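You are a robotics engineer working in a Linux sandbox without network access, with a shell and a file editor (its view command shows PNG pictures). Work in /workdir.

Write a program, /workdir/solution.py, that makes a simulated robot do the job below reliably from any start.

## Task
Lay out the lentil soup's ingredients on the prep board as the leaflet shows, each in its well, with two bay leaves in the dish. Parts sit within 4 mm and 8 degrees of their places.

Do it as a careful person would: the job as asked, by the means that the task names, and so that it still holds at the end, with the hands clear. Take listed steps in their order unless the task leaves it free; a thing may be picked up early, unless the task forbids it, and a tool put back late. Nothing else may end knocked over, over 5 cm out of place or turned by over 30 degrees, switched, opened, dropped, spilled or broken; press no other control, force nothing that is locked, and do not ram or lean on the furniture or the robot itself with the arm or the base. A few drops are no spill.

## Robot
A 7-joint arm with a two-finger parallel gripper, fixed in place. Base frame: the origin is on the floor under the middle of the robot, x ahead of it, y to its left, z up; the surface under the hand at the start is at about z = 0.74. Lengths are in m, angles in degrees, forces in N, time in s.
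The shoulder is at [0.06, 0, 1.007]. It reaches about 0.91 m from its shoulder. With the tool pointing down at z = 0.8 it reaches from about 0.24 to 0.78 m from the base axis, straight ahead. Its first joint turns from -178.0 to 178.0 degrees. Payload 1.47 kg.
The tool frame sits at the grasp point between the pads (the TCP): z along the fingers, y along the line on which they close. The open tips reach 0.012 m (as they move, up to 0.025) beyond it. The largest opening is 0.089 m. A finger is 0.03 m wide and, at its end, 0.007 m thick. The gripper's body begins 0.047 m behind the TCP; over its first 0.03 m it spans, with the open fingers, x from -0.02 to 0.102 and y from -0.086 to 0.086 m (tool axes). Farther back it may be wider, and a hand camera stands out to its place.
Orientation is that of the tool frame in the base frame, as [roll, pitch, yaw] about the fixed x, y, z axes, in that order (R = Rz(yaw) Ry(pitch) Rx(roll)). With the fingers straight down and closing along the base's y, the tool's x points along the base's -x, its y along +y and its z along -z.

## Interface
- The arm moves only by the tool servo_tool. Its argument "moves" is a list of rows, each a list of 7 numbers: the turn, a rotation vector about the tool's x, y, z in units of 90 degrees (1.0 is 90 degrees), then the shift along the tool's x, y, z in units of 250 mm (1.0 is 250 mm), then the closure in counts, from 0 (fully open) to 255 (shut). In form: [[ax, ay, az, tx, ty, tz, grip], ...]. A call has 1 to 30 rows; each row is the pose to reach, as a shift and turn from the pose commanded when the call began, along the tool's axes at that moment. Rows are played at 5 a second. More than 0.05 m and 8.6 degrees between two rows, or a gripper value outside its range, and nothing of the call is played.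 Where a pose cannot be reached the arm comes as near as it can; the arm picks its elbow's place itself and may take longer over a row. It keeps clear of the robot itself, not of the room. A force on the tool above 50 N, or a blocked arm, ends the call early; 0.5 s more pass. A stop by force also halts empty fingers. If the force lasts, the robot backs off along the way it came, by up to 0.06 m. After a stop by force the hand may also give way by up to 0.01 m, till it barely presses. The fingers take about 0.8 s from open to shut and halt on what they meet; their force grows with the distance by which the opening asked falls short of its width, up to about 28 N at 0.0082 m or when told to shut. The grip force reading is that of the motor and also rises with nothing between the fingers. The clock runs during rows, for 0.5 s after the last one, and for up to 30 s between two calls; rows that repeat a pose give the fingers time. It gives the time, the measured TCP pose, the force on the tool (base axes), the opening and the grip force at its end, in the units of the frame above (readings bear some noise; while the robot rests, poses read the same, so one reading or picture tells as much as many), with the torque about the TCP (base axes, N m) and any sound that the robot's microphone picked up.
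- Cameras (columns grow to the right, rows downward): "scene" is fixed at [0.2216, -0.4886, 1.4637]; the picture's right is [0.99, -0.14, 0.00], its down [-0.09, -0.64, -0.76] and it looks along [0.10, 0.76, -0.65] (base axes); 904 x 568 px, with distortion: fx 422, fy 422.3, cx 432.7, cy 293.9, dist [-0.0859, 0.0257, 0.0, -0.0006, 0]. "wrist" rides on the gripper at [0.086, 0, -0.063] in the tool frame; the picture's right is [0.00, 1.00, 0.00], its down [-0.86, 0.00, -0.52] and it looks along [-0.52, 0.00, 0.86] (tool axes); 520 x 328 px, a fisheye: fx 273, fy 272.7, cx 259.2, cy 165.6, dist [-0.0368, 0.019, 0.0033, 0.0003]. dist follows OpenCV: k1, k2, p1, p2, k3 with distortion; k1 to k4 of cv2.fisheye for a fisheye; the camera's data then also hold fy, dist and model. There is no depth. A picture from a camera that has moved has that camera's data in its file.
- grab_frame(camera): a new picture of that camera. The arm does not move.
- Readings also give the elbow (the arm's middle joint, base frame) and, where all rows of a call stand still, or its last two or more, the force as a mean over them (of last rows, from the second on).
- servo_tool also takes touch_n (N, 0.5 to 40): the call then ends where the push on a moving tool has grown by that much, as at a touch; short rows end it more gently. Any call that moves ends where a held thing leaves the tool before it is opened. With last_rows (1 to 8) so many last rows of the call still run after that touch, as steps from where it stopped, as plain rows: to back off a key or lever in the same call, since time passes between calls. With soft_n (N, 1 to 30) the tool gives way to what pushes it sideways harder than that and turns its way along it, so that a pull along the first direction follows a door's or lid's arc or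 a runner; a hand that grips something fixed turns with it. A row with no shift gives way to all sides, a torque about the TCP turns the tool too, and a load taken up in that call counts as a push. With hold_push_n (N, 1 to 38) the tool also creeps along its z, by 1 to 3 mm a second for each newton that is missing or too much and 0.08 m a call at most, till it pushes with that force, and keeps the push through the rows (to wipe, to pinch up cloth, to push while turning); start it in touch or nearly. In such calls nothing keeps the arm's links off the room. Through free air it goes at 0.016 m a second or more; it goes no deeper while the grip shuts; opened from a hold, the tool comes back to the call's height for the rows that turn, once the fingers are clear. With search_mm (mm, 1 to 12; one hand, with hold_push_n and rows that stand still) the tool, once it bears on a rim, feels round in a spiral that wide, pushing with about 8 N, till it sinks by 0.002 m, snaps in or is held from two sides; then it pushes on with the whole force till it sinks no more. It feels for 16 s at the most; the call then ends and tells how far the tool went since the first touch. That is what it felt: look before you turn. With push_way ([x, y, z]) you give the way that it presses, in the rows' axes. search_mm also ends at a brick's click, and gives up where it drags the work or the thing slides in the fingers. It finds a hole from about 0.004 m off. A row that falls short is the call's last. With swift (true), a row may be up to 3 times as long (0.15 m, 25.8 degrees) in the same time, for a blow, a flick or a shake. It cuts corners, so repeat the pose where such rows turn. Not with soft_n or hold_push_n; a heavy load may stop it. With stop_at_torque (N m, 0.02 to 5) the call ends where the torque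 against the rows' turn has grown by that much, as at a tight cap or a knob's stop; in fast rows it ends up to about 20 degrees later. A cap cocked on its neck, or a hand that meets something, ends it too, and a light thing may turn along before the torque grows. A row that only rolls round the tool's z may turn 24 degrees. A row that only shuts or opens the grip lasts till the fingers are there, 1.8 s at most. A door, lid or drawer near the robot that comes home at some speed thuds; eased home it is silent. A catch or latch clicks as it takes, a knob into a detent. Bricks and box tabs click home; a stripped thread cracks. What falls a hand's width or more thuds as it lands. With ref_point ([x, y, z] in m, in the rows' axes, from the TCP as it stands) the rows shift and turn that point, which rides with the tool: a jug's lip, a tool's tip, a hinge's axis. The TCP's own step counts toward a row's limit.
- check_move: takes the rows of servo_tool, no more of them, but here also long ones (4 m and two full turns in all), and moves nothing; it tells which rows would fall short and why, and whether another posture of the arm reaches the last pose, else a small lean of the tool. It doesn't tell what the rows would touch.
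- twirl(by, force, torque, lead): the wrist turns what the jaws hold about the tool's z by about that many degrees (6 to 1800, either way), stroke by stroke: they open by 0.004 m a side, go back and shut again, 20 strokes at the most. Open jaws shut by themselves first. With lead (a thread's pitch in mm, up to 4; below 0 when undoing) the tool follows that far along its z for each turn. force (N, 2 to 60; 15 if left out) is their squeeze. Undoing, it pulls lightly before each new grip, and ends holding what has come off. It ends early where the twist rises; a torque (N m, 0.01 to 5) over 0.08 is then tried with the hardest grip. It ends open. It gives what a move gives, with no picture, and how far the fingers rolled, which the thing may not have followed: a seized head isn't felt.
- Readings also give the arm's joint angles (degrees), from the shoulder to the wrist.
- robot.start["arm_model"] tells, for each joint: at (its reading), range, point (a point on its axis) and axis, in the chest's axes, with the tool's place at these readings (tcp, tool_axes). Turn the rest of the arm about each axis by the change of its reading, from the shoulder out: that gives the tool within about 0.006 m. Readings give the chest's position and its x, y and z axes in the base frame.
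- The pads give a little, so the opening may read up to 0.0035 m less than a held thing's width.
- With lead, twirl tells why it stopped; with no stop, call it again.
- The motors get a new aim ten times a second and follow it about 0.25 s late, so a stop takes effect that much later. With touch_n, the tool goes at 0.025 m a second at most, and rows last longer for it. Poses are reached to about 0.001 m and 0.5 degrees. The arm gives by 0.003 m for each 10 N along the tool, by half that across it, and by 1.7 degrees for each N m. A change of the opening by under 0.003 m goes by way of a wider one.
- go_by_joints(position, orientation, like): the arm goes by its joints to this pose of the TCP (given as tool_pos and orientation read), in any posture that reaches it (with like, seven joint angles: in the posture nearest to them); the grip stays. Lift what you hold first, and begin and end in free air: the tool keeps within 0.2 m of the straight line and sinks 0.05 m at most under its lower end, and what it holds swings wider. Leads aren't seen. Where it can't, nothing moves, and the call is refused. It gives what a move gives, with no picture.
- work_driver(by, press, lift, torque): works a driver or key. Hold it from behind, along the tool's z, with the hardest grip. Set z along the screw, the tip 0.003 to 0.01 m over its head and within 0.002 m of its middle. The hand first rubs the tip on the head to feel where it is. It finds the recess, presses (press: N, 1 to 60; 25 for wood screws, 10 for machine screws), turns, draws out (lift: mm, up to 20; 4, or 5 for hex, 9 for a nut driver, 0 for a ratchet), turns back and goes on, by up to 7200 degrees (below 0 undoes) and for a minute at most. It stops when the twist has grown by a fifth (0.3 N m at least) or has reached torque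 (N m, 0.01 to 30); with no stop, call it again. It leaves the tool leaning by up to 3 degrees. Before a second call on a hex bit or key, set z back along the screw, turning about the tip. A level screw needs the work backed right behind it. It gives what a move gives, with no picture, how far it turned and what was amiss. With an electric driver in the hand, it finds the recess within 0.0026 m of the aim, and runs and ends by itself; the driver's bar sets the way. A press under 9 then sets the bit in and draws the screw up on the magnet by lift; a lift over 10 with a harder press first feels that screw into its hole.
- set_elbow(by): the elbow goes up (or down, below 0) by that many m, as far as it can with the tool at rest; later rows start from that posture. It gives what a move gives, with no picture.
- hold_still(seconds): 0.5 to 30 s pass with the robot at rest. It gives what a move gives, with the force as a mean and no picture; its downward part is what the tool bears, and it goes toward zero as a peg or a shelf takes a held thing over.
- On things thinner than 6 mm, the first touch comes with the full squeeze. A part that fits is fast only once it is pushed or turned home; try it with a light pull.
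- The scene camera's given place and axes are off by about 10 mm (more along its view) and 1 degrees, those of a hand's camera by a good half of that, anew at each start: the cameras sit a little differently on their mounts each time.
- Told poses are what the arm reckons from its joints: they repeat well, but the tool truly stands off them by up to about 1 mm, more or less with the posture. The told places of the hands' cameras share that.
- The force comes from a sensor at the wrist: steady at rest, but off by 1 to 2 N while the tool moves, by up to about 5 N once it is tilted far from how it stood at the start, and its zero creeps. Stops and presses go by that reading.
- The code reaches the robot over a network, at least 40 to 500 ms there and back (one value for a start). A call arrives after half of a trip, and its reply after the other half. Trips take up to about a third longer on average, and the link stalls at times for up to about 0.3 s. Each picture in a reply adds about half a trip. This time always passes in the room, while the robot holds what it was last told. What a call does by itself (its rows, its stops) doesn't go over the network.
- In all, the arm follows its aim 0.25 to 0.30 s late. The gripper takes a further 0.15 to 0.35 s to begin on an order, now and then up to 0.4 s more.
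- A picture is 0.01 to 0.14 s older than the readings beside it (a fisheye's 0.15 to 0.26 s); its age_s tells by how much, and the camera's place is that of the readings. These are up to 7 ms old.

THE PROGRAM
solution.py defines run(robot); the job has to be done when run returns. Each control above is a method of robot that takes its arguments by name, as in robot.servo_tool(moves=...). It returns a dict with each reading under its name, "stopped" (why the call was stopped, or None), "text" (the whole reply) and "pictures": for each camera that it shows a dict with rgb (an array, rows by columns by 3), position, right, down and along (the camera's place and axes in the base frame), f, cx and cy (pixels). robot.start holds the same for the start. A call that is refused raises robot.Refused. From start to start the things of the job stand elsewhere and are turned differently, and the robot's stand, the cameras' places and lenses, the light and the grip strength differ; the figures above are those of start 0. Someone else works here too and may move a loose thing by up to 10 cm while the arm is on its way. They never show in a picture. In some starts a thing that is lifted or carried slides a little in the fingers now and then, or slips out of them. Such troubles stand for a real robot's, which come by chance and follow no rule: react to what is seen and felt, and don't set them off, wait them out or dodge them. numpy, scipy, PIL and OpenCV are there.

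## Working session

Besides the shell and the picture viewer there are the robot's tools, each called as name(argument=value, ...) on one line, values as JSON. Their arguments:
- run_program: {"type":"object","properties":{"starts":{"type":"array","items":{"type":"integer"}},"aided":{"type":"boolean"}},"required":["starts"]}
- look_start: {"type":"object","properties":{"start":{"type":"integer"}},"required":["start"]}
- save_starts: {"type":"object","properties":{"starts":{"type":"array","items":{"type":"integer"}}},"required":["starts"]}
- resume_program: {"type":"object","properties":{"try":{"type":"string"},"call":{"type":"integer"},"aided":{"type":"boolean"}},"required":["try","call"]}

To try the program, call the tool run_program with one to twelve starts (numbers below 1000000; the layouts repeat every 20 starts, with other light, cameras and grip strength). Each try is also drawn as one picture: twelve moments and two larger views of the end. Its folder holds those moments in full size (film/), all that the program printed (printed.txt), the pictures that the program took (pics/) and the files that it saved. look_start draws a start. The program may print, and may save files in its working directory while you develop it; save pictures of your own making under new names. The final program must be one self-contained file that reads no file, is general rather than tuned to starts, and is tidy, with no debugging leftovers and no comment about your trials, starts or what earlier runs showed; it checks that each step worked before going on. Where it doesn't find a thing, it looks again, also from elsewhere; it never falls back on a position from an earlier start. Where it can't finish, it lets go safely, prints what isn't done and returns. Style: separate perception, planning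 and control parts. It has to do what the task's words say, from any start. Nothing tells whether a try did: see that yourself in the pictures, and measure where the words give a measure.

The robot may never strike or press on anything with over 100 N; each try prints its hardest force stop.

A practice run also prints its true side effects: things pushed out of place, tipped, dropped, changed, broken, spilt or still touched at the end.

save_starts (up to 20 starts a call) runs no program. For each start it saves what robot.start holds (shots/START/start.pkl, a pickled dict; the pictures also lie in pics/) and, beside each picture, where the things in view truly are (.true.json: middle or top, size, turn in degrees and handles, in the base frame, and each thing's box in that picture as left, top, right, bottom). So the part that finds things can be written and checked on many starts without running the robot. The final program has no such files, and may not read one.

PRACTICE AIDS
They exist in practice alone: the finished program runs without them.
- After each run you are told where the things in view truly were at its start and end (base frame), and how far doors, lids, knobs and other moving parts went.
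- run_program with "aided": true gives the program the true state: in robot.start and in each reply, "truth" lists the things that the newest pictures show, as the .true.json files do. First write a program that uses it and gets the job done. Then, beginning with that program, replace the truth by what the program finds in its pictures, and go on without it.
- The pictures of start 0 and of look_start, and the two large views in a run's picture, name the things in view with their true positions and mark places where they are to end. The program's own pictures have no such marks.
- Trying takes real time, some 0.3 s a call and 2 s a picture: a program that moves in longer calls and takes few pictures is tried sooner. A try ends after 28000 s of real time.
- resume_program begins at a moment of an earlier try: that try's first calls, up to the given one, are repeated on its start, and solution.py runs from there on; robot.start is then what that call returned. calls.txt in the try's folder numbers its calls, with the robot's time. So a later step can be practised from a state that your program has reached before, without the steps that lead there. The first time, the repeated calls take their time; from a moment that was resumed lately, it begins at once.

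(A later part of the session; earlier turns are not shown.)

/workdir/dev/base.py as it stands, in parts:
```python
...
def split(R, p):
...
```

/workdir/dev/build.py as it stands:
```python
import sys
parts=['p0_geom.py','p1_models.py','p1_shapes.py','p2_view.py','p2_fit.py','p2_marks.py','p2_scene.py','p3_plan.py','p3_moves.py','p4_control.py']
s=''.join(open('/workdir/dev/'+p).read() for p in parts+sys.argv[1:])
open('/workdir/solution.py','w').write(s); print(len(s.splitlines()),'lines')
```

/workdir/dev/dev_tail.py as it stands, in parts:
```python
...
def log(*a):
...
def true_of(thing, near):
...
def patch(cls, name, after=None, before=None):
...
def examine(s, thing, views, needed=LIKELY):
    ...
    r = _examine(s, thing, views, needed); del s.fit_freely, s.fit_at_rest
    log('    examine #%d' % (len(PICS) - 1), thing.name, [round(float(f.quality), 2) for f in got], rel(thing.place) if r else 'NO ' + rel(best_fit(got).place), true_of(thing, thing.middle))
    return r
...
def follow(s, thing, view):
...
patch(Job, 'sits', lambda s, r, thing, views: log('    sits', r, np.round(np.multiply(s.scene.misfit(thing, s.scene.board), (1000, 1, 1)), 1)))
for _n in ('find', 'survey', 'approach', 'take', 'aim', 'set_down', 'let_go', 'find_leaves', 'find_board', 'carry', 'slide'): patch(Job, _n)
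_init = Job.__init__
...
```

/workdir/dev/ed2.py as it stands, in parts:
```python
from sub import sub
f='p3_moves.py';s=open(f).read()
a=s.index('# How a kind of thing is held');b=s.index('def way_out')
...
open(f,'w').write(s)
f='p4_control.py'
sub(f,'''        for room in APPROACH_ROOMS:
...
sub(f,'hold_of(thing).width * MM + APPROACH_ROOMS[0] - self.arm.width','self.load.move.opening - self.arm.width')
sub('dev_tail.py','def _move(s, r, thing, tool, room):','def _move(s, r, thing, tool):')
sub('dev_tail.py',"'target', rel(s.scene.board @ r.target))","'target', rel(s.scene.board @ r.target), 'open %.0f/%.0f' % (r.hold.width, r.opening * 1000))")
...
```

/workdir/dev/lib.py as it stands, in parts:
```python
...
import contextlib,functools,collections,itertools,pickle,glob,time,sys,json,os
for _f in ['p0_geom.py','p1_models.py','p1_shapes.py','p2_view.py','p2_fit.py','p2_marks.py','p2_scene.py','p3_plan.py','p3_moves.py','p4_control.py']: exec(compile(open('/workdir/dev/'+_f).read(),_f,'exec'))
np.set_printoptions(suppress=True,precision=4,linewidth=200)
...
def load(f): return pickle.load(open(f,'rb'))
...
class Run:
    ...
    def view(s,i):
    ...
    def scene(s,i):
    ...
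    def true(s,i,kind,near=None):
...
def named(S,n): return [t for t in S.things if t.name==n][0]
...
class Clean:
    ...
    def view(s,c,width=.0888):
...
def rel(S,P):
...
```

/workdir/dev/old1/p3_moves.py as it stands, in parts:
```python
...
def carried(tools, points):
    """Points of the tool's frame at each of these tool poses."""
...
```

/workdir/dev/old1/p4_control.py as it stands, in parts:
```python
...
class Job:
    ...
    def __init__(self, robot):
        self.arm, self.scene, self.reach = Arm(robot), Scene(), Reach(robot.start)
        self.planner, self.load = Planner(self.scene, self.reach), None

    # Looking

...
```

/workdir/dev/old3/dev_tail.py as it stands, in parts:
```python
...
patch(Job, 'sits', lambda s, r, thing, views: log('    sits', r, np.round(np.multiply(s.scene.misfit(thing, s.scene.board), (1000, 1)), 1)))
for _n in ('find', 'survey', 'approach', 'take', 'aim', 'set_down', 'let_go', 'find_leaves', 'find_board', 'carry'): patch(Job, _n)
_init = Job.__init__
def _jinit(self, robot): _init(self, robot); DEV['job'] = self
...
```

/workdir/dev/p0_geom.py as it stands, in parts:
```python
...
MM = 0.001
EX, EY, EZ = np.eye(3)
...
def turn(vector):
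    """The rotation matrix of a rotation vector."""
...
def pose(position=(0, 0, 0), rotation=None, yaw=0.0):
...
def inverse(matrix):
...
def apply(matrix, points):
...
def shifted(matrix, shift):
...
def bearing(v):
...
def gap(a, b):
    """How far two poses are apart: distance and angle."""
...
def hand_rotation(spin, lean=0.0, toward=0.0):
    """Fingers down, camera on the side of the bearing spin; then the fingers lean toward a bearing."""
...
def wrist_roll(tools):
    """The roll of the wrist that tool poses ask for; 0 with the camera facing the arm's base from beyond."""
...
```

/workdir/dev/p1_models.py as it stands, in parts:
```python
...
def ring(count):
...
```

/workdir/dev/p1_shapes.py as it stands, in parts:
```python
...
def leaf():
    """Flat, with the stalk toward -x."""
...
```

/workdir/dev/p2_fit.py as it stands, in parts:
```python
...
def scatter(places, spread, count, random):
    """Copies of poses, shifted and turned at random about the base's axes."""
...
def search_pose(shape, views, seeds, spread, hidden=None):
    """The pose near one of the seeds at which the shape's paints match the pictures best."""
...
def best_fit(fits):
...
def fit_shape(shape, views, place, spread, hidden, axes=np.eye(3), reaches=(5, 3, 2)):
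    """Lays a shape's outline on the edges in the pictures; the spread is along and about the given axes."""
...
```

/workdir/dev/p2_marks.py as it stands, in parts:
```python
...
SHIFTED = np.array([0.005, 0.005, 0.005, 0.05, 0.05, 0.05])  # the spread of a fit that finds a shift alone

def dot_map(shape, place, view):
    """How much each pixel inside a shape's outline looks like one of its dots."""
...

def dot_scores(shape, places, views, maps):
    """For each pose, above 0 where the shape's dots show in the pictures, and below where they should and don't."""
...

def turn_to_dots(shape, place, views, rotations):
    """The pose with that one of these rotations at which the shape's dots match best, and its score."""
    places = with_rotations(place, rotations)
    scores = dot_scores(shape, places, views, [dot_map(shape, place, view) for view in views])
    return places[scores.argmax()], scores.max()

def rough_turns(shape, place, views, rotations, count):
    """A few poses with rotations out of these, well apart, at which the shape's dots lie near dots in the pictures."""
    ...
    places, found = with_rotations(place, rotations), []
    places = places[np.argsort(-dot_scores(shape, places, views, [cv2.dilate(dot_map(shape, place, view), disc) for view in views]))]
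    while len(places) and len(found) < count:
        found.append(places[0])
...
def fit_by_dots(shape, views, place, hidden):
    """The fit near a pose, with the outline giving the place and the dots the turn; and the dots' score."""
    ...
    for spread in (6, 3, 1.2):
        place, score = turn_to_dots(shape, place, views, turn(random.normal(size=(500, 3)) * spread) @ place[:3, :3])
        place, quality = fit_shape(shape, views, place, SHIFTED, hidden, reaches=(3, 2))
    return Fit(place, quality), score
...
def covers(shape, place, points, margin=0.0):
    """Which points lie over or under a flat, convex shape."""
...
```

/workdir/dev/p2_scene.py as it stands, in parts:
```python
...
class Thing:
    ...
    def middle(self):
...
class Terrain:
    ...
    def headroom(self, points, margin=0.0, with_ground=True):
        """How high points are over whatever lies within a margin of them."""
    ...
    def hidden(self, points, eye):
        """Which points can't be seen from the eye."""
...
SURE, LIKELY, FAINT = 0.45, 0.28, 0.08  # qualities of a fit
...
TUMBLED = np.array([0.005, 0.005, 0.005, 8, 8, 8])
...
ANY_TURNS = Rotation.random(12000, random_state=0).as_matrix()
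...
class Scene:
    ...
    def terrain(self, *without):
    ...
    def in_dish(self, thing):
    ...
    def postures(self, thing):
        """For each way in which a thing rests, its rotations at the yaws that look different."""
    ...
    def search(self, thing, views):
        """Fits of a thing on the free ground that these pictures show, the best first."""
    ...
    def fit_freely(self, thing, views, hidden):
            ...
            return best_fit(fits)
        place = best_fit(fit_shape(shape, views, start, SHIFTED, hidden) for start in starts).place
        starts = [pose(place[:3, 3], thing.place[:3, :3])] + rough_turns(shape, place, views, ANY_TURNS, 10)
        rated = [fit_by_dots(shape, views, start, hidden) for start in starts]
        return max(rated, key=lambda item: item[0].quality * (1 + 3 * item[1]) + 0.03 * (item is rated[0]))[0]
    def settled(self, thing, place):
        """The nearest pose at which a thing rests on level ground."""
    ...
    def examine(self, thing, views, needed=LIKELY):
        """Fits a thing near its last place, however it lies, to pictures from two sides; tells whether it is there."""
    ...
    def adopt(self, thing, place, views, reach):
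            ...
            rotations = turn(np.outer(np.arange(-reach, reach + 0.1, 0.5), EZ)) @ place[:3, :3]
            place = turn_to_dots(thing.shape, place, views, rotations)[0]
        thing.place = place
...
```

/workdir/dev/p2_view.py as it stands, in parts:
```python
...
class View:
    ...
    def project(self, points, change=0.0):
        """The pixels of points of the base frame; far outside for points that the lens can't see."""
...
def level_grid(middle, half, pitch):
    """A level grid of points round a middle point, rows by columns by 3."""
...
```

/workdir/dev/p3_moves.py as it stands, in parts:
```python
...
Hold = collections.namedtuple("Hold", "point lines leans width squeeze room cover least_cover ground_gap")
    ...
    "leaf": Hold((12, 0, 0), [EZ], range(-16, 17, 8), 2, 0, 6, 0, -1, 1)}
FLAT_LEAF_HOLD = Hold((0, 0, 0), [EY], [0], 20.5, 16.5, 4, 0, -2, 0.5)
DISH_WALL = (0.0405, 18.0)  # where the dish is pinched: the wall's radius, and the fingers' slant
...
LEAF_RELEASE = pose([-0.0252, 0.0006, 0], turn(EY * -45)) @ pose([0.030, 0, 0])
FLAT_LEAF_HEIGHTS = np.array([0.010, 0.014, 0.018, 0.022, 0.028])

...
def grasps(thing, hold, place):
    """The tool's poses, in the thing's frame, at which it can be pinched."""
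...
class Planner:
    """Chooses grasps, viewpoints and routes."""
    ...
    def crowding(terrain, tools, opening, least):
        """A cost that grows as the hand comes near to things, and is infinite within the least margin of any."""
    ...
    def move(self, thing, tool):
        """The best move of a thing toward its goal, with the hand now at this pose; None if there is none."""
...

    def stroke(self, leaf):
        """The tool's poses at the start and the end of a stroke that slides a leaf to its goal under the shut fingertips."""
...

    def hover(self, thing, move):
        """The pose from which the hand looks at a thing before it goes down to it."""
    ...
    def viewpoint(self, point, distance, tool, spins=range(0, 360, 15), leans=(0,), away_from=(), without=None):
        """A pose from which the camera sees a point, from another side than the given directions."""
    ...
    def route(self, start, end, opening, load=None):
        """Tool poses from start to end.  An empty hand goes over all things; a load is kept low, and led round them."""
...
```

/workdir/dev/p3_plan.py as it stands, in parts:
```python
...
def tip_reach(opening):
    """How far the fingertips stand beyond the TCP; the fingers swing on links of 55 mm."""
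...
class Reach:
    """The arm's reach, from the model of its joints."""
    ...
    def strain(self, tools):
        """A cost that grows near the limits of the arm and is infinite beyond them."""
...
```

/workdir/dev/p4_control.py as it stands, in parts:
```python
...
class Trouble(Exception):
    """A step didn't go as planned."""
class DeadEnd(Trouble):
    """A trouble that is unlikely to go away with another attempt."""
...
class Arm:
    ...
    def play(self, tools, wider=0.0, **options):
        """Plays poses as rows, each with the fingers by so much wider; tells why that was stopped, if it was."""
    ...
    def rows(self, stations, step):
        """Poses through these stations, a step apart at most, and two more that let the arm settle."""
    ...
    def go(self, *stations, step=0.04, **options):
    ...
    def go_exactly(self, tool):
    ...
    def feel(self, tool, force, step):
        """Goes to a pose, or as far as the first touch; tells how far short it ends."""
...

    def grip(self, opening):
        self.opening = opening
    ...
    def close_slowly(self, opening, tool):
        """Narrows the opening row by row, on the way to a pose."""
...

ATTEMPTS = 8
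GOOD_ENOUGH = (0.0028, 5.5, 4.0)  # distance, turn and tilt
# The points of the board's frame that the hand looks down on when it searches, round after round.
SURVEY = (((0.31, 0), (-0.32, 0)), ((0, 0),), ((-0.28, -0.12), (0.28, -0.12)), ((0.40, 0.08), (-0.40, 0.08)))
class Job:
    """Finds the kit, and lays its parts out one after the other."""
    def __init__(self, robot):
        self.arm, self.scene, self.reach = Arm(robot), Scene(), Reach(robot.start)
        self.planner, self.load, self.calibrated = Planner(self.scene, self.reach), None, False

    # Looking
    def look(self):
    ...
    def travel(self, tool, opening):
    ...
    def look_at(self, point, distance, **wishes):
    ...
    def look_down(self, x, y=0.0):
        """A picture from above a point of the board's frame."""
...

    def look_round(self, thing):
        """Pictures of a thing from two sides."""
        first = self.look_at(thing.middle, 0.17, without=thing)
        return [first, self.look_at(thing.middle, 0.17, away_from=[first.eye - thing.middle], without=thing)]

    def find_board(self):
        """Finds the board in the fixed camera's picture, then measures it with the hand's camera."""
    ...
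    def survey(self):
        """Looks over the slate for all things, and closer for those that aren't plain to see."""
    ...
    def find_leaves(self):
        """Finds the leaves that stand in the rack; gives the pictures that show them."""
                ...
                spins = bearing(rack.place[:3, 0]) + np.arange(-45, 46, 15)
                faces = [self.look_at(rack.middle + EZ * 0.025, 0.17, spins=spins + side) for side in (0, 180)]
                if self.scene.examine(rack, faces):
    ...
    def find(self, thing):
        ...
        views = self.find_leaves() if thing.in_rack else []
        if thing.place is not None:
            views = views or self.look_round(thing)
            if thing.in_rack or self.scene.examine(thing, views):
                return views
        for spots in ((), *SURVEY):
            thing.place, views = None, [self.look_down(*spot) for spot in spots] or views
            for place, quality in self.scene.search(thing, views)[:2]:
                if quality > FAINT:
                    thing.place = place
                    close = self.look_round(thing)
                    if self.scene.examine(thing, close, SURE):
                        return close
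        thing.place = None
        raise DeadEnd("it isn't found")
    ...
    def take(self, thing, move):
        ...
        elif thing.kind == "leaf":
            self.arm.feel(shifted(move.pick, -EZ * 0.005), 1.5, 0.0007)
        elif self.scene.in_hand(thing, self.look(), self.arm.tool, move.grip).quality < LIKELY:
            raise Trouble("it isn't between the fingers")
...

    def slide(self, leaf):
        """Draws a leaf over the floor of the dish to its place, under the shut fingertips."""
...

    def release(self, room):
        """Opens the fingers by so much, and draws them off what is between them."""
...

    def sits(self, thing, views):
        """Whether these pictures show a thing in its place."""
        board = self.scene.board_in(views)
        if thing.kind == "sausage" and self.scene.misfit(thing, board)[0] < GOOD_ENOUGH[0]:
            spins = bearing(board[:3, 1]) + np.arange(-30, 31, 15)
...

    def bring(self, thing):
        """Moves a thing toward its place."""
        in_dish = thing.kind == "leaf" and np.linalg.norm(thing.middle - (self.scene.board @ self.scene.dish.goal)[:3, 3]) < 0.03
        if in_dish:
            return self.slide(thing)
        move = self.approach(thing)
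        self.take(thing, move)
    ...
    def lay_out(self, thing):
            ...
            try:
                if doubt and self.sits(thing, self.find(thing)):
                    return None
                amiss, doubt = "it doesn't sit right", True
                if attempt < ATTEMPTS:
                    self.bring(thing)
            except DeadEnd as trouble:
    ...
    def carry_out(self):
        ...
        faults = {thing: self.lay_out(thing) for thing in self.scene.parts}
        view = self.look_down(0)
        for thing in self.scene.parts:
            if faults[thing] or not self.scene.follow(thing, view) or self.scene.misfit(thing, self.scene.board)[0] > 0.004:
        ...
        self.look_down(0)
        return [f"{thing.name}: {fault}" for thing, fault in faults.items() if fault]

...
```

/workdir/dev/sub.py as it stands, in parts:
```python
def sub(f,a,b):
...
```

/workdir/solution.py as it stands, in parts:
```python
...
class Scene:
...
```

View /workdir/v/a.png

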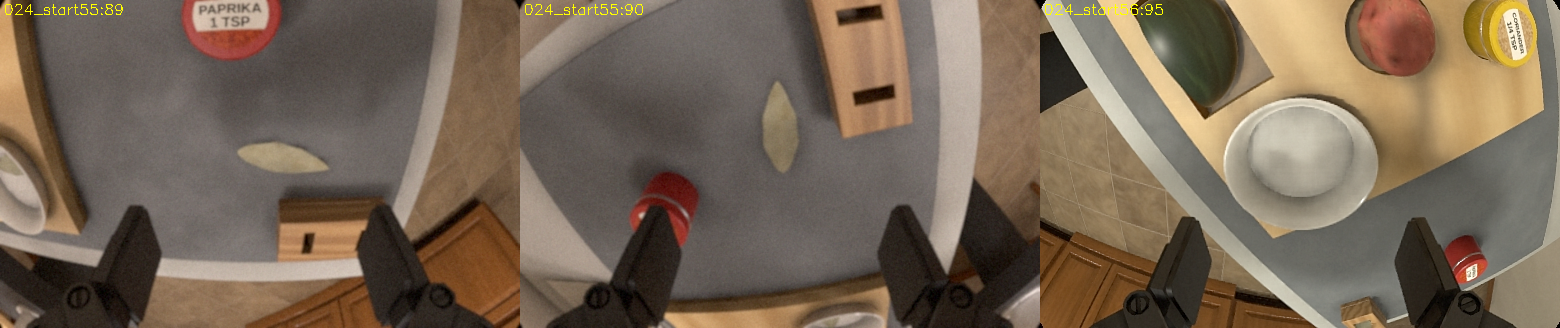

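```bash
cd /workdir/dev; cat x6.py; sed -n 1,40p t22.py
```

```text
def experiment(robot):
    j = resumed(robot, '019_start41', 72); a = j.arm; S = j.scene; a.opening = 0.032; t = S.parts[-1]
    def state(tag):
        j.look(); x = min([x for x in DEV['truth'] if x['name'] == 'fresh bay leaf'], key=lambda x: np.linalg.norm(a.tool[:3, 3] - x['centre']))
        log(tag, 'w %.1f' % (a.width * 1000), a.reading['grip_force'], a.reading['wrist_force'], 'leaf in tool', np.round(apply(inverse(a.tool), x['centre']) * 1000, 1), 'yaw', x['yaw'], 'tilt', x['tilt'], rel(a.tool))
    pick = a.tool
    for k in range(5):
        a.go(shifted(pick, -EZ * 0.005), step=0.005); a.close_slowly(0.006, pick); state('narrow'); a.grip(0); state('shut'); a.grip(0.032)
    a.grip(0); state('fast')
from lib import *
import re
# regression of examine on logged pictures: t22.py RUNGLOB KINDREGEX [max per run]
for d in sorted(glob.glob('/workdir/runs/'+sys.argv[1])):
    n=os.path.basename(d)
    ex=re.findall(r'examine #(\d+) (%s) (.*)'%sys.argv[2],open(d+'/log.txt').read())
    if not ex: continue
    try: r=Run(n)
    except Exception: continue
    for i,name,rest in ex[:int(sys.argv[3]) if len(sys.argv)>3 else 99]:
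        i=int(i);S=r.scene(i);t=named(S,name)
        if t.place is None: continue
        views=[r.view(i-1),r.view(i)];t0=time.time();ok=S.examine(t,views)
        Q=inverse(S.board)@t.place
        out=''
        if name=='rack':
            for l in S.parts[-2:]:
                if l.in_rack: l.place=None
            for l in S.parts[-2:]:
                if l.in_rack and S.search_rack(l,views):
                    L=inverse(S.board)@l.place;T=r.true(i,'leaf',l.middle);out+=' leaf %s y%.0f t%.0f err %s'%(np.round(L[:3,3]*1000,1),bearing(L[:3,0]),l.tilt,np.round((l.middle-T['centre'])@S.board[:3,:3]*1000,1))
        print(n,i,name[:3],ok,np.round(Q[:3,3]*1000,1),'y%.0f t%.0f'%(bearing(Q[:3,0]),t.tilt),np.round(turn_vector(Q[:3,:3]),1),rest[rest.index('TRUE'):] if 'TRUE' in rest else '',out,'%.1fs'%(time.time()-t0),flush=True)
```

```bash
cd /workdir/dev; cat > t34.py <<'E'
from lib import *
for n,i,name in (('024_start59',45,'onion'),('024_start59',39,'onion'),('024_start60',48,'first potato')):
    R=Run(n);S=R.scene(i);t=named(S,name);V=[R.view(i-1),R.view(i)];hid=S.terrain(t).hidden;sh=t.shape
    T=R.true(i,t.kind,t.middle);print(n,name,'prior',rel(S,t.place),'true',(apply(inverse(S.board),T['centre'])*1000).round(1),T['yaw']+45,T['tilt'])
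    random=np.random.default_rng(0);starts=[t.place]
    for rotations in S.postures(t):
        seeds=np.array([pose(t.middle,r) for r in rotations]);starts.append(search_pose(sh,V,scatter(seeds,TUMBLED*1.5,1000//len(seeds),random),TUMBLED,hid))
    fits=[fit_shape(sh,V,s,SHIFTED,hid) for s in starts];print([(rel(S,f.place),round(f.quality,2)) for f in fits])
    place=best_fit(fits).place
    for s in [pose(place[:3,3],t.place[:3,:3])]+rough_turns(sh,place,V,ANY_TURNS,10)[:5]:
        f,sc=fit_by_dots(sh,V,s,hid);print('  ',rel(S,f.place),'%.2f %.2f'%(f.quality,sc))
E
python3 t34.py
```

```text
024_start59 onion prior (-135.0 0.0 9.5 y-20 t0) true [-130.5    4.1   14.2] 217.0 3
[('(-135.5 -0.9 7.9 y-20 t0)', np.float64(0.29)), ('(-134.4 7.4 22.9 y-8 t18)', np.float64(0.29))]
   (-135.4 -2.3 7.1 y-12 t4) 0.34 0.08
   (-135.6 -1.0 5.2 y76 t67) 0.41 0.28
   (-135.3 -1.7 6.7 y60 t86) 0.40 0.15
   (-135.7 -1.4 7.2 y-125 t20) 0.33 0.10
   (-135.7 -1.6 7.3 y-143 t20) 0.32 0.11
   (-135.6 -0.9 5.4 y-162 t68) 0.45 0.25
024_start59 onion prior (-183.0 -3.0 1.5 y-0 t0) true [-206.1  -10.7    4.2] 31.0 59
[('(-183.2 -4.2 3.2 y-0 t0)', np.float64(0.17)), ('(-203.9 -10.2 -0.1 y1 t6)', np.float64(0.61))]
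   (-203.8 -10.9 -0.2 y-2 t24) 0.54 -0.01
   (-206.5 -11.2 4.0 y-63 t92) 0.55 0.07
   (-206.6 -11.1 4.2 y113 t90) 0.52 0.07
   (-203.0 -10.7 3.6 y97 t76) 0.58 0.12
   (-205.5 -11.4 3.1 y-55 t92) 0.52 0.08
   (-205.4 -10.6 2.5 y106 t91) 0.52 0.12
024_start60 first potato prior (-286.3 -94.6 0.6 y62 t0) true [-286.1  -87.8    0.6] 86.0 6
[('(-288.2 -93.6 -0.7 y62 t0)', np.float64(0.19)), ('(-286.9 -86.4 1.4 y81 t15)', np.float64(0.74))]
   (-287.8 -85.4 3.0 y60 t27) 0.41 0.03
   (-286.0 -88.6 0.1 y64 t124) 0.39 0.27
   (-285.3 -87.0 -0.2 y-115 t152) 0.47 0.24
   (-285.4 -85.4 1.6 y-87 t136) 0.45 0.23
   (-284.1 -86.4 -1.0 y111 t147) 0.41 0.27
   (-288.0 -86.0 0.2 y-133 t142) 0.39 0.23
```

```bash
cd /workdir/dev; cat > ed3.py <<'E'
from sub import sub
f='p2_marks.py';s=open(f).read()
a=s.index('def dot_map');b=s.index('def dot_scores')
s=s[:a]+'''def dot_map(shape, place, view, hidden):
    """How much each pixel that shows a shape looks like one of its dots."""
    inside, scale = np.zeros_like(view.usable), view.focal[0] / np.linalg.norm(view.eye - place[:3, 3])
    cv2.fillConvexPoly(inside, cv2.convexHull(view.project(apply(place, 0.93 * shape.corners)).astype(np.int32)), 1)
    front = apply(place, shape.spots[shape.normals @ place[:3, :3].T @ (view.eye - place[:3, 3]) > 0])
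    for pixel in view.project(front[hidden(front, view.eye)]):
        cv2.circle(inside, np.rint(pixel).astype(int), round(3 * MM * scale), 0, -1)
    inside *= view.usable
    shade = np.log(view.rgb + 8) @ np.float32(shape.dots.mix) * inside
    fine, coarse = (cv2.GaussianBlur(shade, (0, 0), size) / (cv2.GaussianBlur(inside, (0, 0), size) + 1e-3)
                    for size in np.multiply((0.8, 3), shape.dots.size * scale))
    return (fine - coarse) * inside


'''+s[b:]
open(f,'w').write(s)
sub(f,'def turn_to_dots(shape, place, views, rotations):','def turn_to_dots(shape, place, views, rotations, hidden):')
sub(f,'[dot_map(shape, place, view) for view in views])','[dot_map(shape, place, view, hidden) for view in views])')
sub(f,'def rough_turns(shape, place, views, rotations, count):','def rough_turns(shape, place, views, rotations, hidden, count):')
sub(f,'''    places = places[np.argsort(-dot_scores(shape, places, views, [cv2.dilate(dot_map(shape, place, view), disc) for view in views]))]
''','''    maps = [cv2.dilate(dot_map(shape, place, view, hidden), disc) for view in views]
    places = places[np.argsort(-dot_scores(shape, places, views, maps))]
''')
sub(f,'''        place, score = turn_to_dots(shape, place, views, turn(random.normal(size=(500, 3)) * spread) @ place[:3, :3])
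''','''        rotations = turn(random.normal(size=(500, 3)) * spread) @ place[:3, :3]
        place, score = turn_to_dots(shape, place, views, rotations, hidden)
''')
f='p2_scene.py'
sub(f,'turn_to_dots(thing.shape, place, views, rotations)[0]','turn_to_dots(thing.shape, place, views, rotations, self.terrain(thing).hidden)[0]')
sub(f,'''        place = best_fit(fit_shape(shape, views, start, SHIFTED, hidden) for start in starts).place
        starts = [pose(place[:3, 3], thing.place[:3, :3])] + rough_turns(shape, place, views, ANY_TURNS, 10)
''','''        starts += [self.settled(thing, shifted(start, side)) for start in starts for side in ring(6) * 0.005]
        place = best_fit(fit_shape(shape, views, start, SHIFTED, hidden) for start in starts).place
        starts = [pose(place[:3, 3], thing.place[:3, :3]), place, *rough_turns(shape, place, views, ANY_TURNS, hidden, 10)]
''')
E
python3 ed3.py; cat > t35.py <<'E'
from lib import *
import re
new=dict(globals())
old={};exec("from scipy import ndimage",old)
for _f in ['p0_geom.py','p1_models.py','p1_shapes.py','p2_view.py','p2_fit.py','p2_marks.py','p2_scene.py','p3_plan.py']: exec(open('/workdir/dev/old4/'+_f).read(),old)
res=[]
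for d in sorted(glob.glob('/workdir/runs/'+sys.argv[1])):
    n=os.path.basename(d)
    if not os.path.exists(d+'/log.pkl'): continue
    ex=re.findall(r'examine #(\d+) (tomato|onion|first potato|second potato) \[.*?\] (NO )?\((\S+) (\S+) (\S+) y(\S+) t(\d+)\) TRUE\((\S+) (\S+) (\S+) y(\S+) t(\d+)',open(d+'/log.txt').read())
    r=Run(n)
    for i,name,no,*g in ex:
        i=int(i);g=np.array(g,float);S=r.scene(i);t=named(S,name)
        if t.place is None or np.linalg.norm(apply(inverse(S.board),t.middle)[:2]*1000-g[5:7])>30: continue
        t0=time.time();ok=S.examine(t,[r.view(i-1),r.view(i)]);Q=inverse(S.board)@t.place
        tt=lambda x:abs(x-g[9]) if g[9]>8 else max(x-g[9],0)
        e0=(bool(no),np.hypot(*(g[:2]-g[5:7])),tt(g[4]));e1=(not ok,np.hypot(*(Q[:2,3]*1000-g[5:7])),tt(t.tilt));res.append([*e0,*e1,time.time()-t0])
        if e0[0] or e1[0] or max(e0[1],e1[1])>3.5 or max(e0[2],e1[2])>8: print(n[-2:],i,name,'old',no,g[:5],'new',ok,rel(S,t.place),'true',g[5:],flush=True)
res=np.array(res);print(len(res),res.mean(0).round(2),np.median(res,0).round(2))
E
timeout 570 python3 t35.py '024_start5[3689]' & timeout 570 python3 t35.py '024_start6*'; wait
```

```text
60 44 onion old  [-135.     1.2    9.3    6.     0. ] new True (-136.6 3.6 9.3 y6 t0) true [-134.1    0.6    9.5   19.     0. ]
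60 48 first potato old  [-283.2  -88.8    0.5  105.   139. ] new True (-287.0 -86.6 1.5 y87 t10) true [-284.6  -89.9    0.6   85.     6. ]
60 50 first potato old  [-282.7  -88.4    1.3  109.   134. ] new True (-286.7 -86.6 1.5 y88 t11) true [-284.6  -89.9    0.6   85.     6. ]
60 52 second potato old  [-241.7  -84.     1.3  104.     5. ] new True (-243.2 -81.8 1.2 y104 t6) true [-241.4  -85.6    0.5  102.     8. ]
60 130 first potato old  [-286.4  -87.5   -1.   -79.   140. ] new True (-286.1 -89.1 0.9 y84 t9) true [-285.5  -89.9    0.6   88.     6. ]
56 35 tomato old  [-62.4   0.    9.1   4.    0. ] new True (-62.3 -4.0 9.1 y1 t0) true [-63.7   1.3  11.8   1.    0. ]
56 40 onion old  [-136.    -1.8    8.3    4.     0. ] new True (-136.0 -5.7 8.3 y4 t0) true [-137.2   -1.7   11.1   21.     0. ]
56 44 first potato old  [-304.7 -104.    -1.2   65.     2. ] new True (-304.8 -107.5 -1.2 y65 t3) true [-306.2 -104.2    1.2   66.     5. ]
56 46 first potato old  [-304.8 -104.    -1.5   63.     3. ] new True (-305.0 -107.6 -1.5 y63 t3) true [-306.2 -104.2    1.2   66.     5. ]
56 51 first potato old  [ 6.9  8.   6.9 -1.   1. ] new True (7.0 3.8 6.9 y-1 t1) true [ 5.5  8.4 10.   0.   5. ]
15 [ 0.    1.48 26.73  0.    2.01  1.16  2.25] [0.   1.53 0.   0.   1.54 0.22 2.01]
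56 56 second potato old  [75.9 16.7  7.2 -1.   5. ] new True (75.9 12.5 7.2 y-1 t5) true [75.3 17.6 10.1  1.   8. ]
59 39 onion old  [-203.   -10.7    3.6   97.    76. ] new True (-203.0 -10.7 3.6 y-95 t76) true [-206.1  -10.7   -0.3   31.    59. ]
59 45 onion old NO  [-135.6   -0.9    5.4 -162.    68. ] new True (-131.4 4.1 9.5 y-14 t0) true [-130.5    4.1    9.7 -143.     3. ]
28 [0.04 1.36 3.32 0.   1.81 1.05 2.19] [0.   1.19 0.   0.   1.29 0.05 1.89]
```

```bash
cd /workdir/dev; cat > ed4.py <<'E'
from sub import sub
f='p3_moves.py';s=open(f).read()
a=s.index('    def stroke');b=s.index('    def hover')
s=s[:a]+'''    def roomy_place(self, leaf):
        """A pose near a flat leaf, on the same level, at which the fingers have room round it; None if none is."""
        terrain, shifts = self.scene.terrain(leaf), level_grid(np.zeros(3), (0.06, 0.06), 0.01).reshape(-1, 3)
        places = np.array([shifted(leaf.place, shift) for shift in shifts])
        track = np.linspace(apply(leaf.place, leaf.shape.corners), carried(places, leaf.shape.corners), 6)
        cost = np.linalg.norm(shifts, axis=1) / 0.02 + np.min([
            self.reach.strain(places @ tool) + self.crowding(terrain, places @ tool, 0.045, 0.006)
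            for tool in grasps(leaf, FLAT_LEAF_HOLD, leaf.place)], axis=0)
        cost[np.abs(terrain.headroom(track)).max((0, 2)) > 0.007] = np.inf
        return places[cost.argmin()] if np.isfinite(cost.min()) else None

    def stroke(self, leaf, target):
        """The tool's poses at the ends of a stroke that slides a leaf to a target under the shut fingertips."""
        ends, spot = (leaf.place, target), np.zeros(3)
        if self.scene.in_dish(leaf):
            spot[0] = np.clip(apply(inverse(leaf.place), self.scene.dish.middle)[0], -0.012, 0.012)
        strokes = [np.array([pose([*apply(end, spot)[:2], leaf.middle[2] + tip_reach(0)],
                                  hand_rotation(bearing(end[:3, 0]) + spin)) for end in ends]) for spin in (0, 180)]
        return min(strokes, key=lambda tools: self.reach.strain(tools).sum() + np.ptp(wrist_roll(tools)) / 30)

'''+s[b:]
open(f,'w').write(s)
sub(f,'FLAT_LEAF_HOLD = Hold((0, 0, 0), [EY], [0], 20.5, 16.5, 4, 0, -2, 0.5)','FLAT_LEAF_HOLD = Hold((0, 0, 0), [EY], [0], 20.5, 18, 4, -5, -6, 0)  # from there the fingertips feel their way down')
sub(f,'np.array([0.010, 0.014, 0.018, 0.022, 0.028])','np.array([0.005, 0.009, 0.013, 0.017, 0.023])')
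f='p4_control.py'
sub(f,'''            for place, quality in self.scene.search(thing, views)[:2]:
                if quality > FAINT:
                    thing.place = place
                    close = self.look_round(thing)
                    if self.scene.examine(thing, close, SURE):
                        return close
''','''            guesses = [place for place, quality in self.scene.search(thing, views)[:2] if quality > FAINT]
            if thing.kind == "leaf" and not spots:
                guesses.append(self.scene.board @ thing.goal)
            for thing.place in guesses:
                if self.planner.viewpoint(thing.middle, CLOSE_UP, self.arm.tool, without=thing) is not None:
                    close = self.look_round(thing)
                    if self.scene.examine(thing, close, SURE):
                        return close
''')
sub(f,'''        first = self.look_at(thing.middle, 0.17, without=thing)
        return [first, self.look_at(thing.middle, 0.17, away_from=[first.eye - thing.middle], without=thing)]''','''        first = self.look_at(thing.middle, CLOSE_UP, without=thing)
        return [first, self.look_at(thing.middle, CLOSE_UP, away_from=[first.eye - thing.middle], without=thing)]''')
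sub(f,'rack.middle + EZ * 0.025, 0.17,','rack.middle + EZ * 0.025, CLOSE_UP,')
sub(f,'ATTEMPTS = 8\n','ATTEMPTS = 8\nCLOSE_UP = 0.17  # from how far a single thing is looked at\n')
sub(f,'''        if thing.place is not None:
            views = views or self.look_round(thing)
            if thing.in_rack or self.scene.examine(thing, views):
                return views
''','''        if thing.place is not None and self.in_sight(thing):
            views = views or self.look_round(thing)
            if thing.in_rack or self.scene.examine(thing, views):
                return views
''')
sub(f,'if self.planner.viewpoint(thing.middle, CLOSE_UP, self.arm.tool, without=thing) is not None:','if self.in_sight(thing):')
sub(f,'''    def look_round(self''','''    def in_sight(self, thing):
        return self.planner.viewpoint(thing.middle, CLOSE_UP, self.arm.tool, without=thing) is not None

    def look_round(self''')
sub(f,'''            self.arm.feel(shifted(move.pick, -EZ * 0.005), 1.5, 0.0007)
''','''            self.arm.press_down(0.010, 0.001)
''')
sub(f,'''    def grip(self, opening):''','''    def press_down(self, depth, further):
        """Lowers the tool gently, to that depth at most, till it touches; then by a little further."""
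        self.feel(shifted(self.tool, -EZ * depth), 1.5, 0.0007)
        self.play(self.rows([shifted(self.tool, -EZ * further)], 0.001))

    def grip(self, opening):''')
s=open(f).read()
a=s.index('    def slide');b=s.index('    def release')
s=s[:a]+'''    def slide(self, leaf, target):
        """Draws a flat leaf to a target under the shut fingertips."""
        start, end = self.planner.stroke(leaf, target)
        self.travel(shifted(start, EZ * 0.04), 0.0)
        self.arm.feel(shifted(start, EZ * 0.008), 3, 0.004)
        self.arm.feel(shifted(start, -EZ * 0.004), 1.5, 0.0007)
        pressed = shifted(self.arm.tool, -EZ * 0.0018)
        self.arm.play(self.arm.rows([pressed, end @ inverse(start) @ pressed], 0.001))
        leaf.place = target
        self.arm.play(self.arm.rows([shifted(self.arm.tool, EZ * 0.008)], 0.002))
        self.arm.go(shifted(self.arm.tool, EZ * 0.05))

    def arrange(self, leaf):
        """Slides a leaf in the dish to its place; beside the other leaf it has no room to turn end for end."""
        target = self.scene.board @ leaf.goal
        if gap(leaf.place, target)[1] > 120 and all(map(self.scene.in_dish, self.scene.leaves)):
            target = target @ pose(yaw=180)
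            if np.all(np.less(gap(leaf.place, target), GOOD_ENOUGH[:2])):
                raise DeadEnd("it lies end for end")
        self.slide(leaf, target)

'''+s[b:]
a=s.index('        in_dish = thing.kind');b=s.index('        move = self.approach(thing)')
s=s[:a]+'''        if self.scene.in_dish(thing):
            return self.arrange(thing)
        if thing.kind == "leaf" and not thing.in_rack and not self.planner.move(thing, self.arm.tool):
            roomy = self.planner.roomy_place(thing)
            if roomy is not None:
                return self.slide(thing, roomy)
'''+s[b:]
a=s.index('        view = self.look_down(0)\n');b=s.index('        return [f"{thing.name}')
s=s[:a]+'''        for sweep in range(SWEEPS + 1):
            view = self.look_down(0)
            doubtful = [thing for thing in self.scene.parts if faults[thing] or not self.still_sits(thing, view)]
            if not doubtful or sweep == SWEEPS:
                faults.update({thing: faults[thing] or "it may have moved" for thing in doubtful})
                break
            faults.update({thing: self.lay_out(thing) for thing in doubtful})
'''+s[b:]
open(f,'w').write(s)
E
python3 ed4.py; grep -h "follow #" ../runs/02[34]*/log.txt | tail -0; for s in 52 57; do tail -32 ../runs/024_start$s/log.txt | grep -E "follow|==" | cut -c12-120; done
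```

```text
follow #99 jar 0.77 (-134.9 82.8 30.1 y-1 t0) TRUE(-135.3 82.7 30.4 y-1 t0)
follow #99 coriander 0.67 (99.9 82.4 6.5 y1 t0) TRUE(100.2 81.8 6.2 y-0 t0)
follow #99 cumin 0.55 (24.4 81.9 7.2 y1 t0) TRUE(25.2 81.9 6.3 y-1 t0)
follow #99 oregano 0.63 (-50.8 81.7 7.1 y0 t0) TRUE(-50.5 81.2 6.3 y-0 t0)
follow #99 tomato 0.70 (-61.7 0.1 8.9 y-3 t0) TRUE(-61.8 0.6 9.4 y-0 t0)
follow #99 onion 0.87 (-135.4 -0.1 8.6 y-0 t0) TRUE(-135.4 -0.8 8.9 y20 t0)
follow #99 first potato 0.76 (8.3 6.2 7.3 y-0 t2) TRUE(7.5 6.2 7.3 y-0 t5)
follow #99 second potato 0.87 (78.2 16.1 7.1 y-2 t1) TRUE(77.5 16.8 7.2 y-2 t5)
follow #99 squash 0.69 (26.2 -84.5 8.1 y3 t1) TRUE(27.2 -82.9 7.3 y-0 t0)
follow #99 sausage 0.67 (-100.3 -79.5 1.8 y-0 t0) TRUE(-100.1 -80.0 1.4 y-0 t0)
follow #99 dish 0.80 (127.3 -70.6 2.2 y0 t0) TRUE(127.6 -70.2 1.2 y-0 t0)
follow #99 first leaf 0.69 (126.8 -60.4 -6.6 y-2 t0) TRUE(126.2 -60.3 -6.8 y-2 t3)
follow #99 second leaf 0.26 NO (127.9 -79.6 -6.9 y3 t0) TRUE(127.6 -81.5 -6.8 y-0 t3)
econd leaf
follow #92 jar 0.76 (-134.8 82.6 30.2 y-0 t0) TRUE(-134.9 81.3 30.6 y0 t0)
follow #92 coriander 0.63 (100.6 82.3 6.6 y3 t0) TRUE(99.8 82.5 6.3 y3 t0)
follow #92 cumin 0.56 (25.2 82.1 7.0 y2 t0) TRUE(24.8 82.1 6.4 y0 t0)
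follow #92 oregano 0.62 (-50.1 81.9 7.2 y0 t0) TRUE(-50.8 81.0 6.5 y0 t0)
follow #92 tomato 0.74 (-61.3 0.4 8.8 y-1 t0) TRUE(-61.7 0.3 9.5 y0 t0)
follow #92 onion 0.83 (-135.0 0.5 8.8 y-0 t0) TRUE(-135.2 -0.1 9.1 y19 t0)
follow #92 first potato 0.73 (8.8 4.9 6.9 y1 t0) TRUE(8.3 5.7 7.4 y0 t5)
follow #92 second potato 0.81 (78.6 16.1 7.1 y-3 t3) TRUE(77.5 17.3 7.4 y-3 t5)
follow #92 squash 0.67 (28.1 -83.8 9.8 y-4 t1) TRUE(27.8 -82.6 7.5 y-1 t0)
follow #92 sausage 0.71 (-99.6 -79.4 2.0 y-1 t0) TRUE(-98.8 -81.2 1.6 y0 t0)
follow #92 dish 0.83 (127.6 -70.6 2.2 y-10 t1) TRUE(126.8 -69.4 1.3 y3 t0)
follow #92 first leaf 0.63 (129.2 -61.1 -7.1 y-2 t0) TRUE(128.8 -60.2 -6.7 y-2 t3)
follow #92 second leaf 0.39 (128.0 -81.6 -7.3 y1 t0) TRUE(127.5 -81.4 -6.7 y0 t3)
```

```bash
cd /workdir/dev; cat > ed5.py <<'E'
from sub import sub
f='p4_control.py';s=open(f).read()
a=s.index('        for sweep in range(SWEEPS');b=s.index('        return [f"{thing.name}')
s=s[:a]+'''        for _ in range(SWEEPS):
            view, self.touched = self.look_down(0), False
            for thing in self.scene.parts:
                if faults[thing] or not self.still_sits(thing, view):
                    faults[thing] = self.lay_out(thing)
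            if not self.touched:
                break
        self.look_down(0)
'''+s[b:]
a=s.index('    def arrange');b=s.index('    def release')
s=s[:a]+'''    def arrange(self, leaf, board):
        """Slides a leaf in the dish to its place; the other one first, if that is off too and has a freer way."""
        targets = self.planner.leaf_targets(board)
        off = [other for other in targets if np.any(np.greater(gap(other.place, targets[other]), GOOD_ENOUGH[:2]))]
        if not off and gap(leaf.place, board @ leaf.goal)[1] > 90:
            raise DeadEnd("it lies end for end")
        leaf = min(off or [leaf], key=lambda other: self.planner.overlap(other, targets[other]))
        self.slide(leaf, targets[leaf])

'''+s[b:]
open(f,'w').write(s)
sub(f,'''    def sits(self, thing, views):
        """Whether these pictures show a thing in its place."""
        board = self.scene.board_in(views)
''','''    def sits(self, thing, board):
        """Whether a thing, as it was just seen, is in its place on the board as that was seen with it."""
''')
sub(f,'''    def bring(self, thing):
        """Moves a thing toward its place."""
        if self.scene.in_dish(thing):
            return self.arrange(thing)
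''','''    def still_sits(self, thing, view):
        """Whether a picture of the whole board shows a thing in its place."""
        return self.scene.follow(thing, view) and np.all(self.scene.misfit(thing, self.scene.board) < TOLERANCE)

    def bring(self, thing, board):
        """Moves a thing toward its place."""
        self.touched = True
        if self.scene.in_dish(thing):
            return self.arrange(thing, board)
''')
sub(f,'''                if doubt and self.sits(thing, self.find(thing)):
                    return None
''','''                board = self.scene.board_in(self.find(thing)) if doubt else self.scene.board
                if doubt and self.sits(thing, board):
                    return None
''')
sub(f,'self.bring(thing)','self.bring(thing, board)')
sub(f,'ATTEMPTS = 8\n','ATTEMPTS, SWEEPS = 8, 3\n')
sub(f,'GOOD_ENOUGH = (0.0028, 5.5, 4.0)  # distance, turn and tilt','TOLERANCE, GOOD_ENOUGH = (0.004, 8.0, 8.0), (0.0028, 5.5, 4.0)  # distance, turn and tilt')
sub(f,'''        self.planner, self.load, self.calibrated = Planner(self.scene, self.reach), None, False
''','''        self.planner, self.load = Planner(self.scene, self.reach), None
        self.calibrated = self.touched = False
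''')
sub('p3_moves.py','''    def stroke(self''','''    def leaf_targets(self, board):
        """Where the leaves in the dish are to be slid; beside the other, a leaf has no room to turn end for end."""
        targets = {leaf: board @ leaf.goal for leaf in self.scene.leaves if self.scene.in_dish(leaf)}
        return {leaf: target @ pose(yaw=180 * (len(targets) > 1 and gap(leaf.place, target)[1] > 120))
                for leaf, target in targets.items()}

    def overlap(self, leaf, target):
        """How much of the other leaf lies where this one is to go."""
        return sum(covers(leaf.shape, target, apply(other.place, other.shape.spots)).mean()
                   for other in self.scene.leaves if other is not leaf and self.scene.in_dish(other))

    def stroke(self''')
t='dev_tail.py'
sub(t,"'carry', 'slide'): patch(Job, _n)","'carry'): patch(Job, _n)\npatch(Job, 'slide', before=lambda s, leaf, target: log('    SLIDE', leaf.name, rel(leaf.place), '->', rel(target)))")
sub(t,"rel(thing.place) if r else 'NO ' + rel(best_fit(got).place), true_of(thing, thing.middle))","rel(thing.place) if r else 'NO ' + rel(best_fit(got).place if got else thing.place), true_of(thing, thing.middle), *([rel(l.place) + true_of(l, l.middle) for l in s.leaves if l is not thing and s.in_dish(l)] if thing.kind == 'leaf' else []))")
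E
python3 ed5.py; cat > x8.py <<'E'

import os
START = int(os.getcwd().split('start')[-1]) if 'start' in os.getcwd() else -1
_rng = np.random.default_rng(START); DEV['cap'] = 1250; DROPS = collections.Counter()
_carry = Job.carry
def _drop_carry(self, tool, extra=0.0):
    name = self.load.thing.name
    if DROPS[name] <= 0 or extra: return _carry(self, tool, extra)
    DROPS[name] -= 1; a = self.arm
    *stations, end = self.planner.route(a.tool, tool, a.width, self.load)
    a.go(stations[0], step=0.008)
    n = int(_rng.uniform(0.1, 1.0) * len(stations)) + 1
    a.go(*stations[:n], step=0.02, touch_n=4)
    log('DROP', name, rel(a.tool @ self.load.grip)); o = a.opening
    a.grip(a.width + 0.006); a.reading = a.robot.hold_still(seconds=0.5); a.grip(o if o > 0 else 0.0)
    raise Trouble('dropped on purpose')
Job.carry = _drop_carry
def only(j, names):
    parts = j.scene.parts; j.scene.parts = [t for t in parts if t.name in names]
    return parts
def sweeps(j, things):
    for _ in range(3):
        j.touched = False
        for t in things: j.lay_out(t)
        if not j.touched: break
def flat_trials(j):
    a, S = j.arm, j.scene; leaf = S.leaves[0]; j.find_leaves()
    m = j.approach(leaf); j.take(leaf, m)
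    spot = S.board @ pose([0.25, -0.1, -0.02 + 0.002]) if 0 else S.board @ pose([0.30, -0.06, -0.018])
    j.carry(spot @ LEAF_RELEASE @ inverse(m.grip)); j.release(0.006)
    def state():
        j.look(); x = min([x for x in DEV['truth'] if x['name'] == 'fresh bay leaf'], key=lambda x: np.linalg.norm(a.tool[:3, 3] - x['centre']) + (x['tilt'] > 70 and x['centre'][2] < 0.79 and x['centre'][2] > 0.785)); return x
    trials = list(itertools.product((0, 1, 2), (19.3, 18.0, 16.5))) + [(1, 18.7), (2, 18.7), (1.5, 17.3)]
    for k in _rng.permutation(len(trials)):
        press, opening = trials[k]; x = state()
        P = pose([*x['centre'][:2], S.board[2, 3] - 0.02 + tip_reach(0.0205) + 0.006], hand_rotation(x['yaw']))
        if abs(wrist_roll(P)) > 100: P = P @ pose(yaw=180)
        a.opening = 0.0305; a.go(shifted(P, EZ * 0.02)); a.go_exactly(P); a.press_down(0.012, press * MM); f = a.reading['wrist_force'][2]; z = a.tool[2, 3]
        a.close_slowly(0.0245, a.tool) if START % 2 else None
        a.grip(opening * MM); w, g = a.width, a.reading['grip_force']; T = a.tool
        s = a.play(a.rows([shifted(T, EZ * 0.03)], 0.008)) or a.play(a.rows([shifted(T, EZ * 0.03 + EY * 0.05), shifted(T, EZ * 0.03)], 0.02))
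        y = state(); log('TRIAL press', press, 'open', opening, 'F %.1f z %.1f w %.1f g %.1f' % (f, (z - P[2, 3]) * 1000, w * 1000, g), '| after w %.1f g %.1f' % (a.width * 1000, a.reading['grip_force']), 'lifted %.1f' % ((y['centre'][2] - x['centre'][2]) * 1000), 'tilt', x['tilt'], y['tilt'], 'in tool', np.round(apply(inverse(a.tool), y['centre']) * 1000, 1), s and s[:50])
        a.go(shifted(T, EZ * (0.003 + press * MM)), step=0.01); a.grip(0.0305); a.go(shifted(T, EZ * 0.06))
def scrambles(j):
    S = j.scene; sweeps(j, [S.dish] + S.leaves)
    for k in range(5):
        leaf = S.leaves[k % 2]; big = (25, 45, 80)[k % 3]
        j.slide(leaf, leaf.place @ pose([*_rng.normal(size=2) * 0.005, 0], yaw=_rng.choice([-1, 1]) * big)); log('SCRAMBLED')
        sweeps(j, S.leaves); log('RESULT', [true_of(l, l.middle) for l in S.leaves])
def experiment(robot):
    j = Job(robot); j.find_board(); j.survey(); S = j.scene
    if START < 66: flat_trials(j)
    elif START < 69: scrambles(j)
    else:
        names = ['tomato', 'onion', 'first potato', 'second potato']; DROPS.update(names * 2)
        things = [t for t in S.parts if t.name in ['jar'] + names]
        faults = [j.lay_out(t) for t in things]
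        for t, f in zip(things, faults):
            if f: j.lay_out(t)
    j.look_down(0)
E
python3 build.py dev_tail.py x8.py && python3 -c "import ast;ast.parse(open('/workdir/solution.py').read())" && python3 t32.py | head -4
```

```text
2082 lines
024_start53 tomato (-132.1 -1.3 14.5 y-23 t49) -> ('(-62.0 0.0 9.5 y-10 t0)', 52, 72, 'lean', 48) 1.9 s
024_start58 second potato (-138.9 -82.8 11.5 y63 t36) -> ('(78.0 16.0 9.5 y6 t20)', 45, 65, 'lean', 8) 2.9 s
024_start60 first potato (-284.7 -86.6 0.5 y105 t139) -> ('(8.0 6.0 10.8 y-45 t139)', 50, 70, 'lean', 0) 1.0 s
024_start55 second leaf (347.3 -63.3 -18.1 y-12 t1) -> None 0.0 s
```

```bash
cd /workdir/dev; cat > t33.py <<'E'
from lib import *
reach=Reach(load('/workdir/shots/0/start.pkl'))
R=Run('024_start55');S=R.scene(91);t=named(S,'second leaf');P=Planner(S,reach)
p=P.roomy_place(t);print(rel(S,t.place),p is not None and rel(S,p),wrist_roll(P.stroke(t,p)))
t.place=p;m=P.move(t,R.pics[91]['tool']);print(rel(S,S.board@m.target),m.opening)
print([(l.name,rel(S,p),P.overlap(l,p)) for l,p in P.leaf_targets(S.board).items()])
E
python3 t33.py
```

```text
(347.3 -63.3 -18.1 y-12 t1) (319.0 -63.2 -18.1 y-12 t1) [-51.2952 -52.7318]
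(127.0 -81.0 3.0 y-0 t0) 0.0405
[('first leaf', '(127.0 -59.0 -6.0 y-0 t0)', 0)]
```

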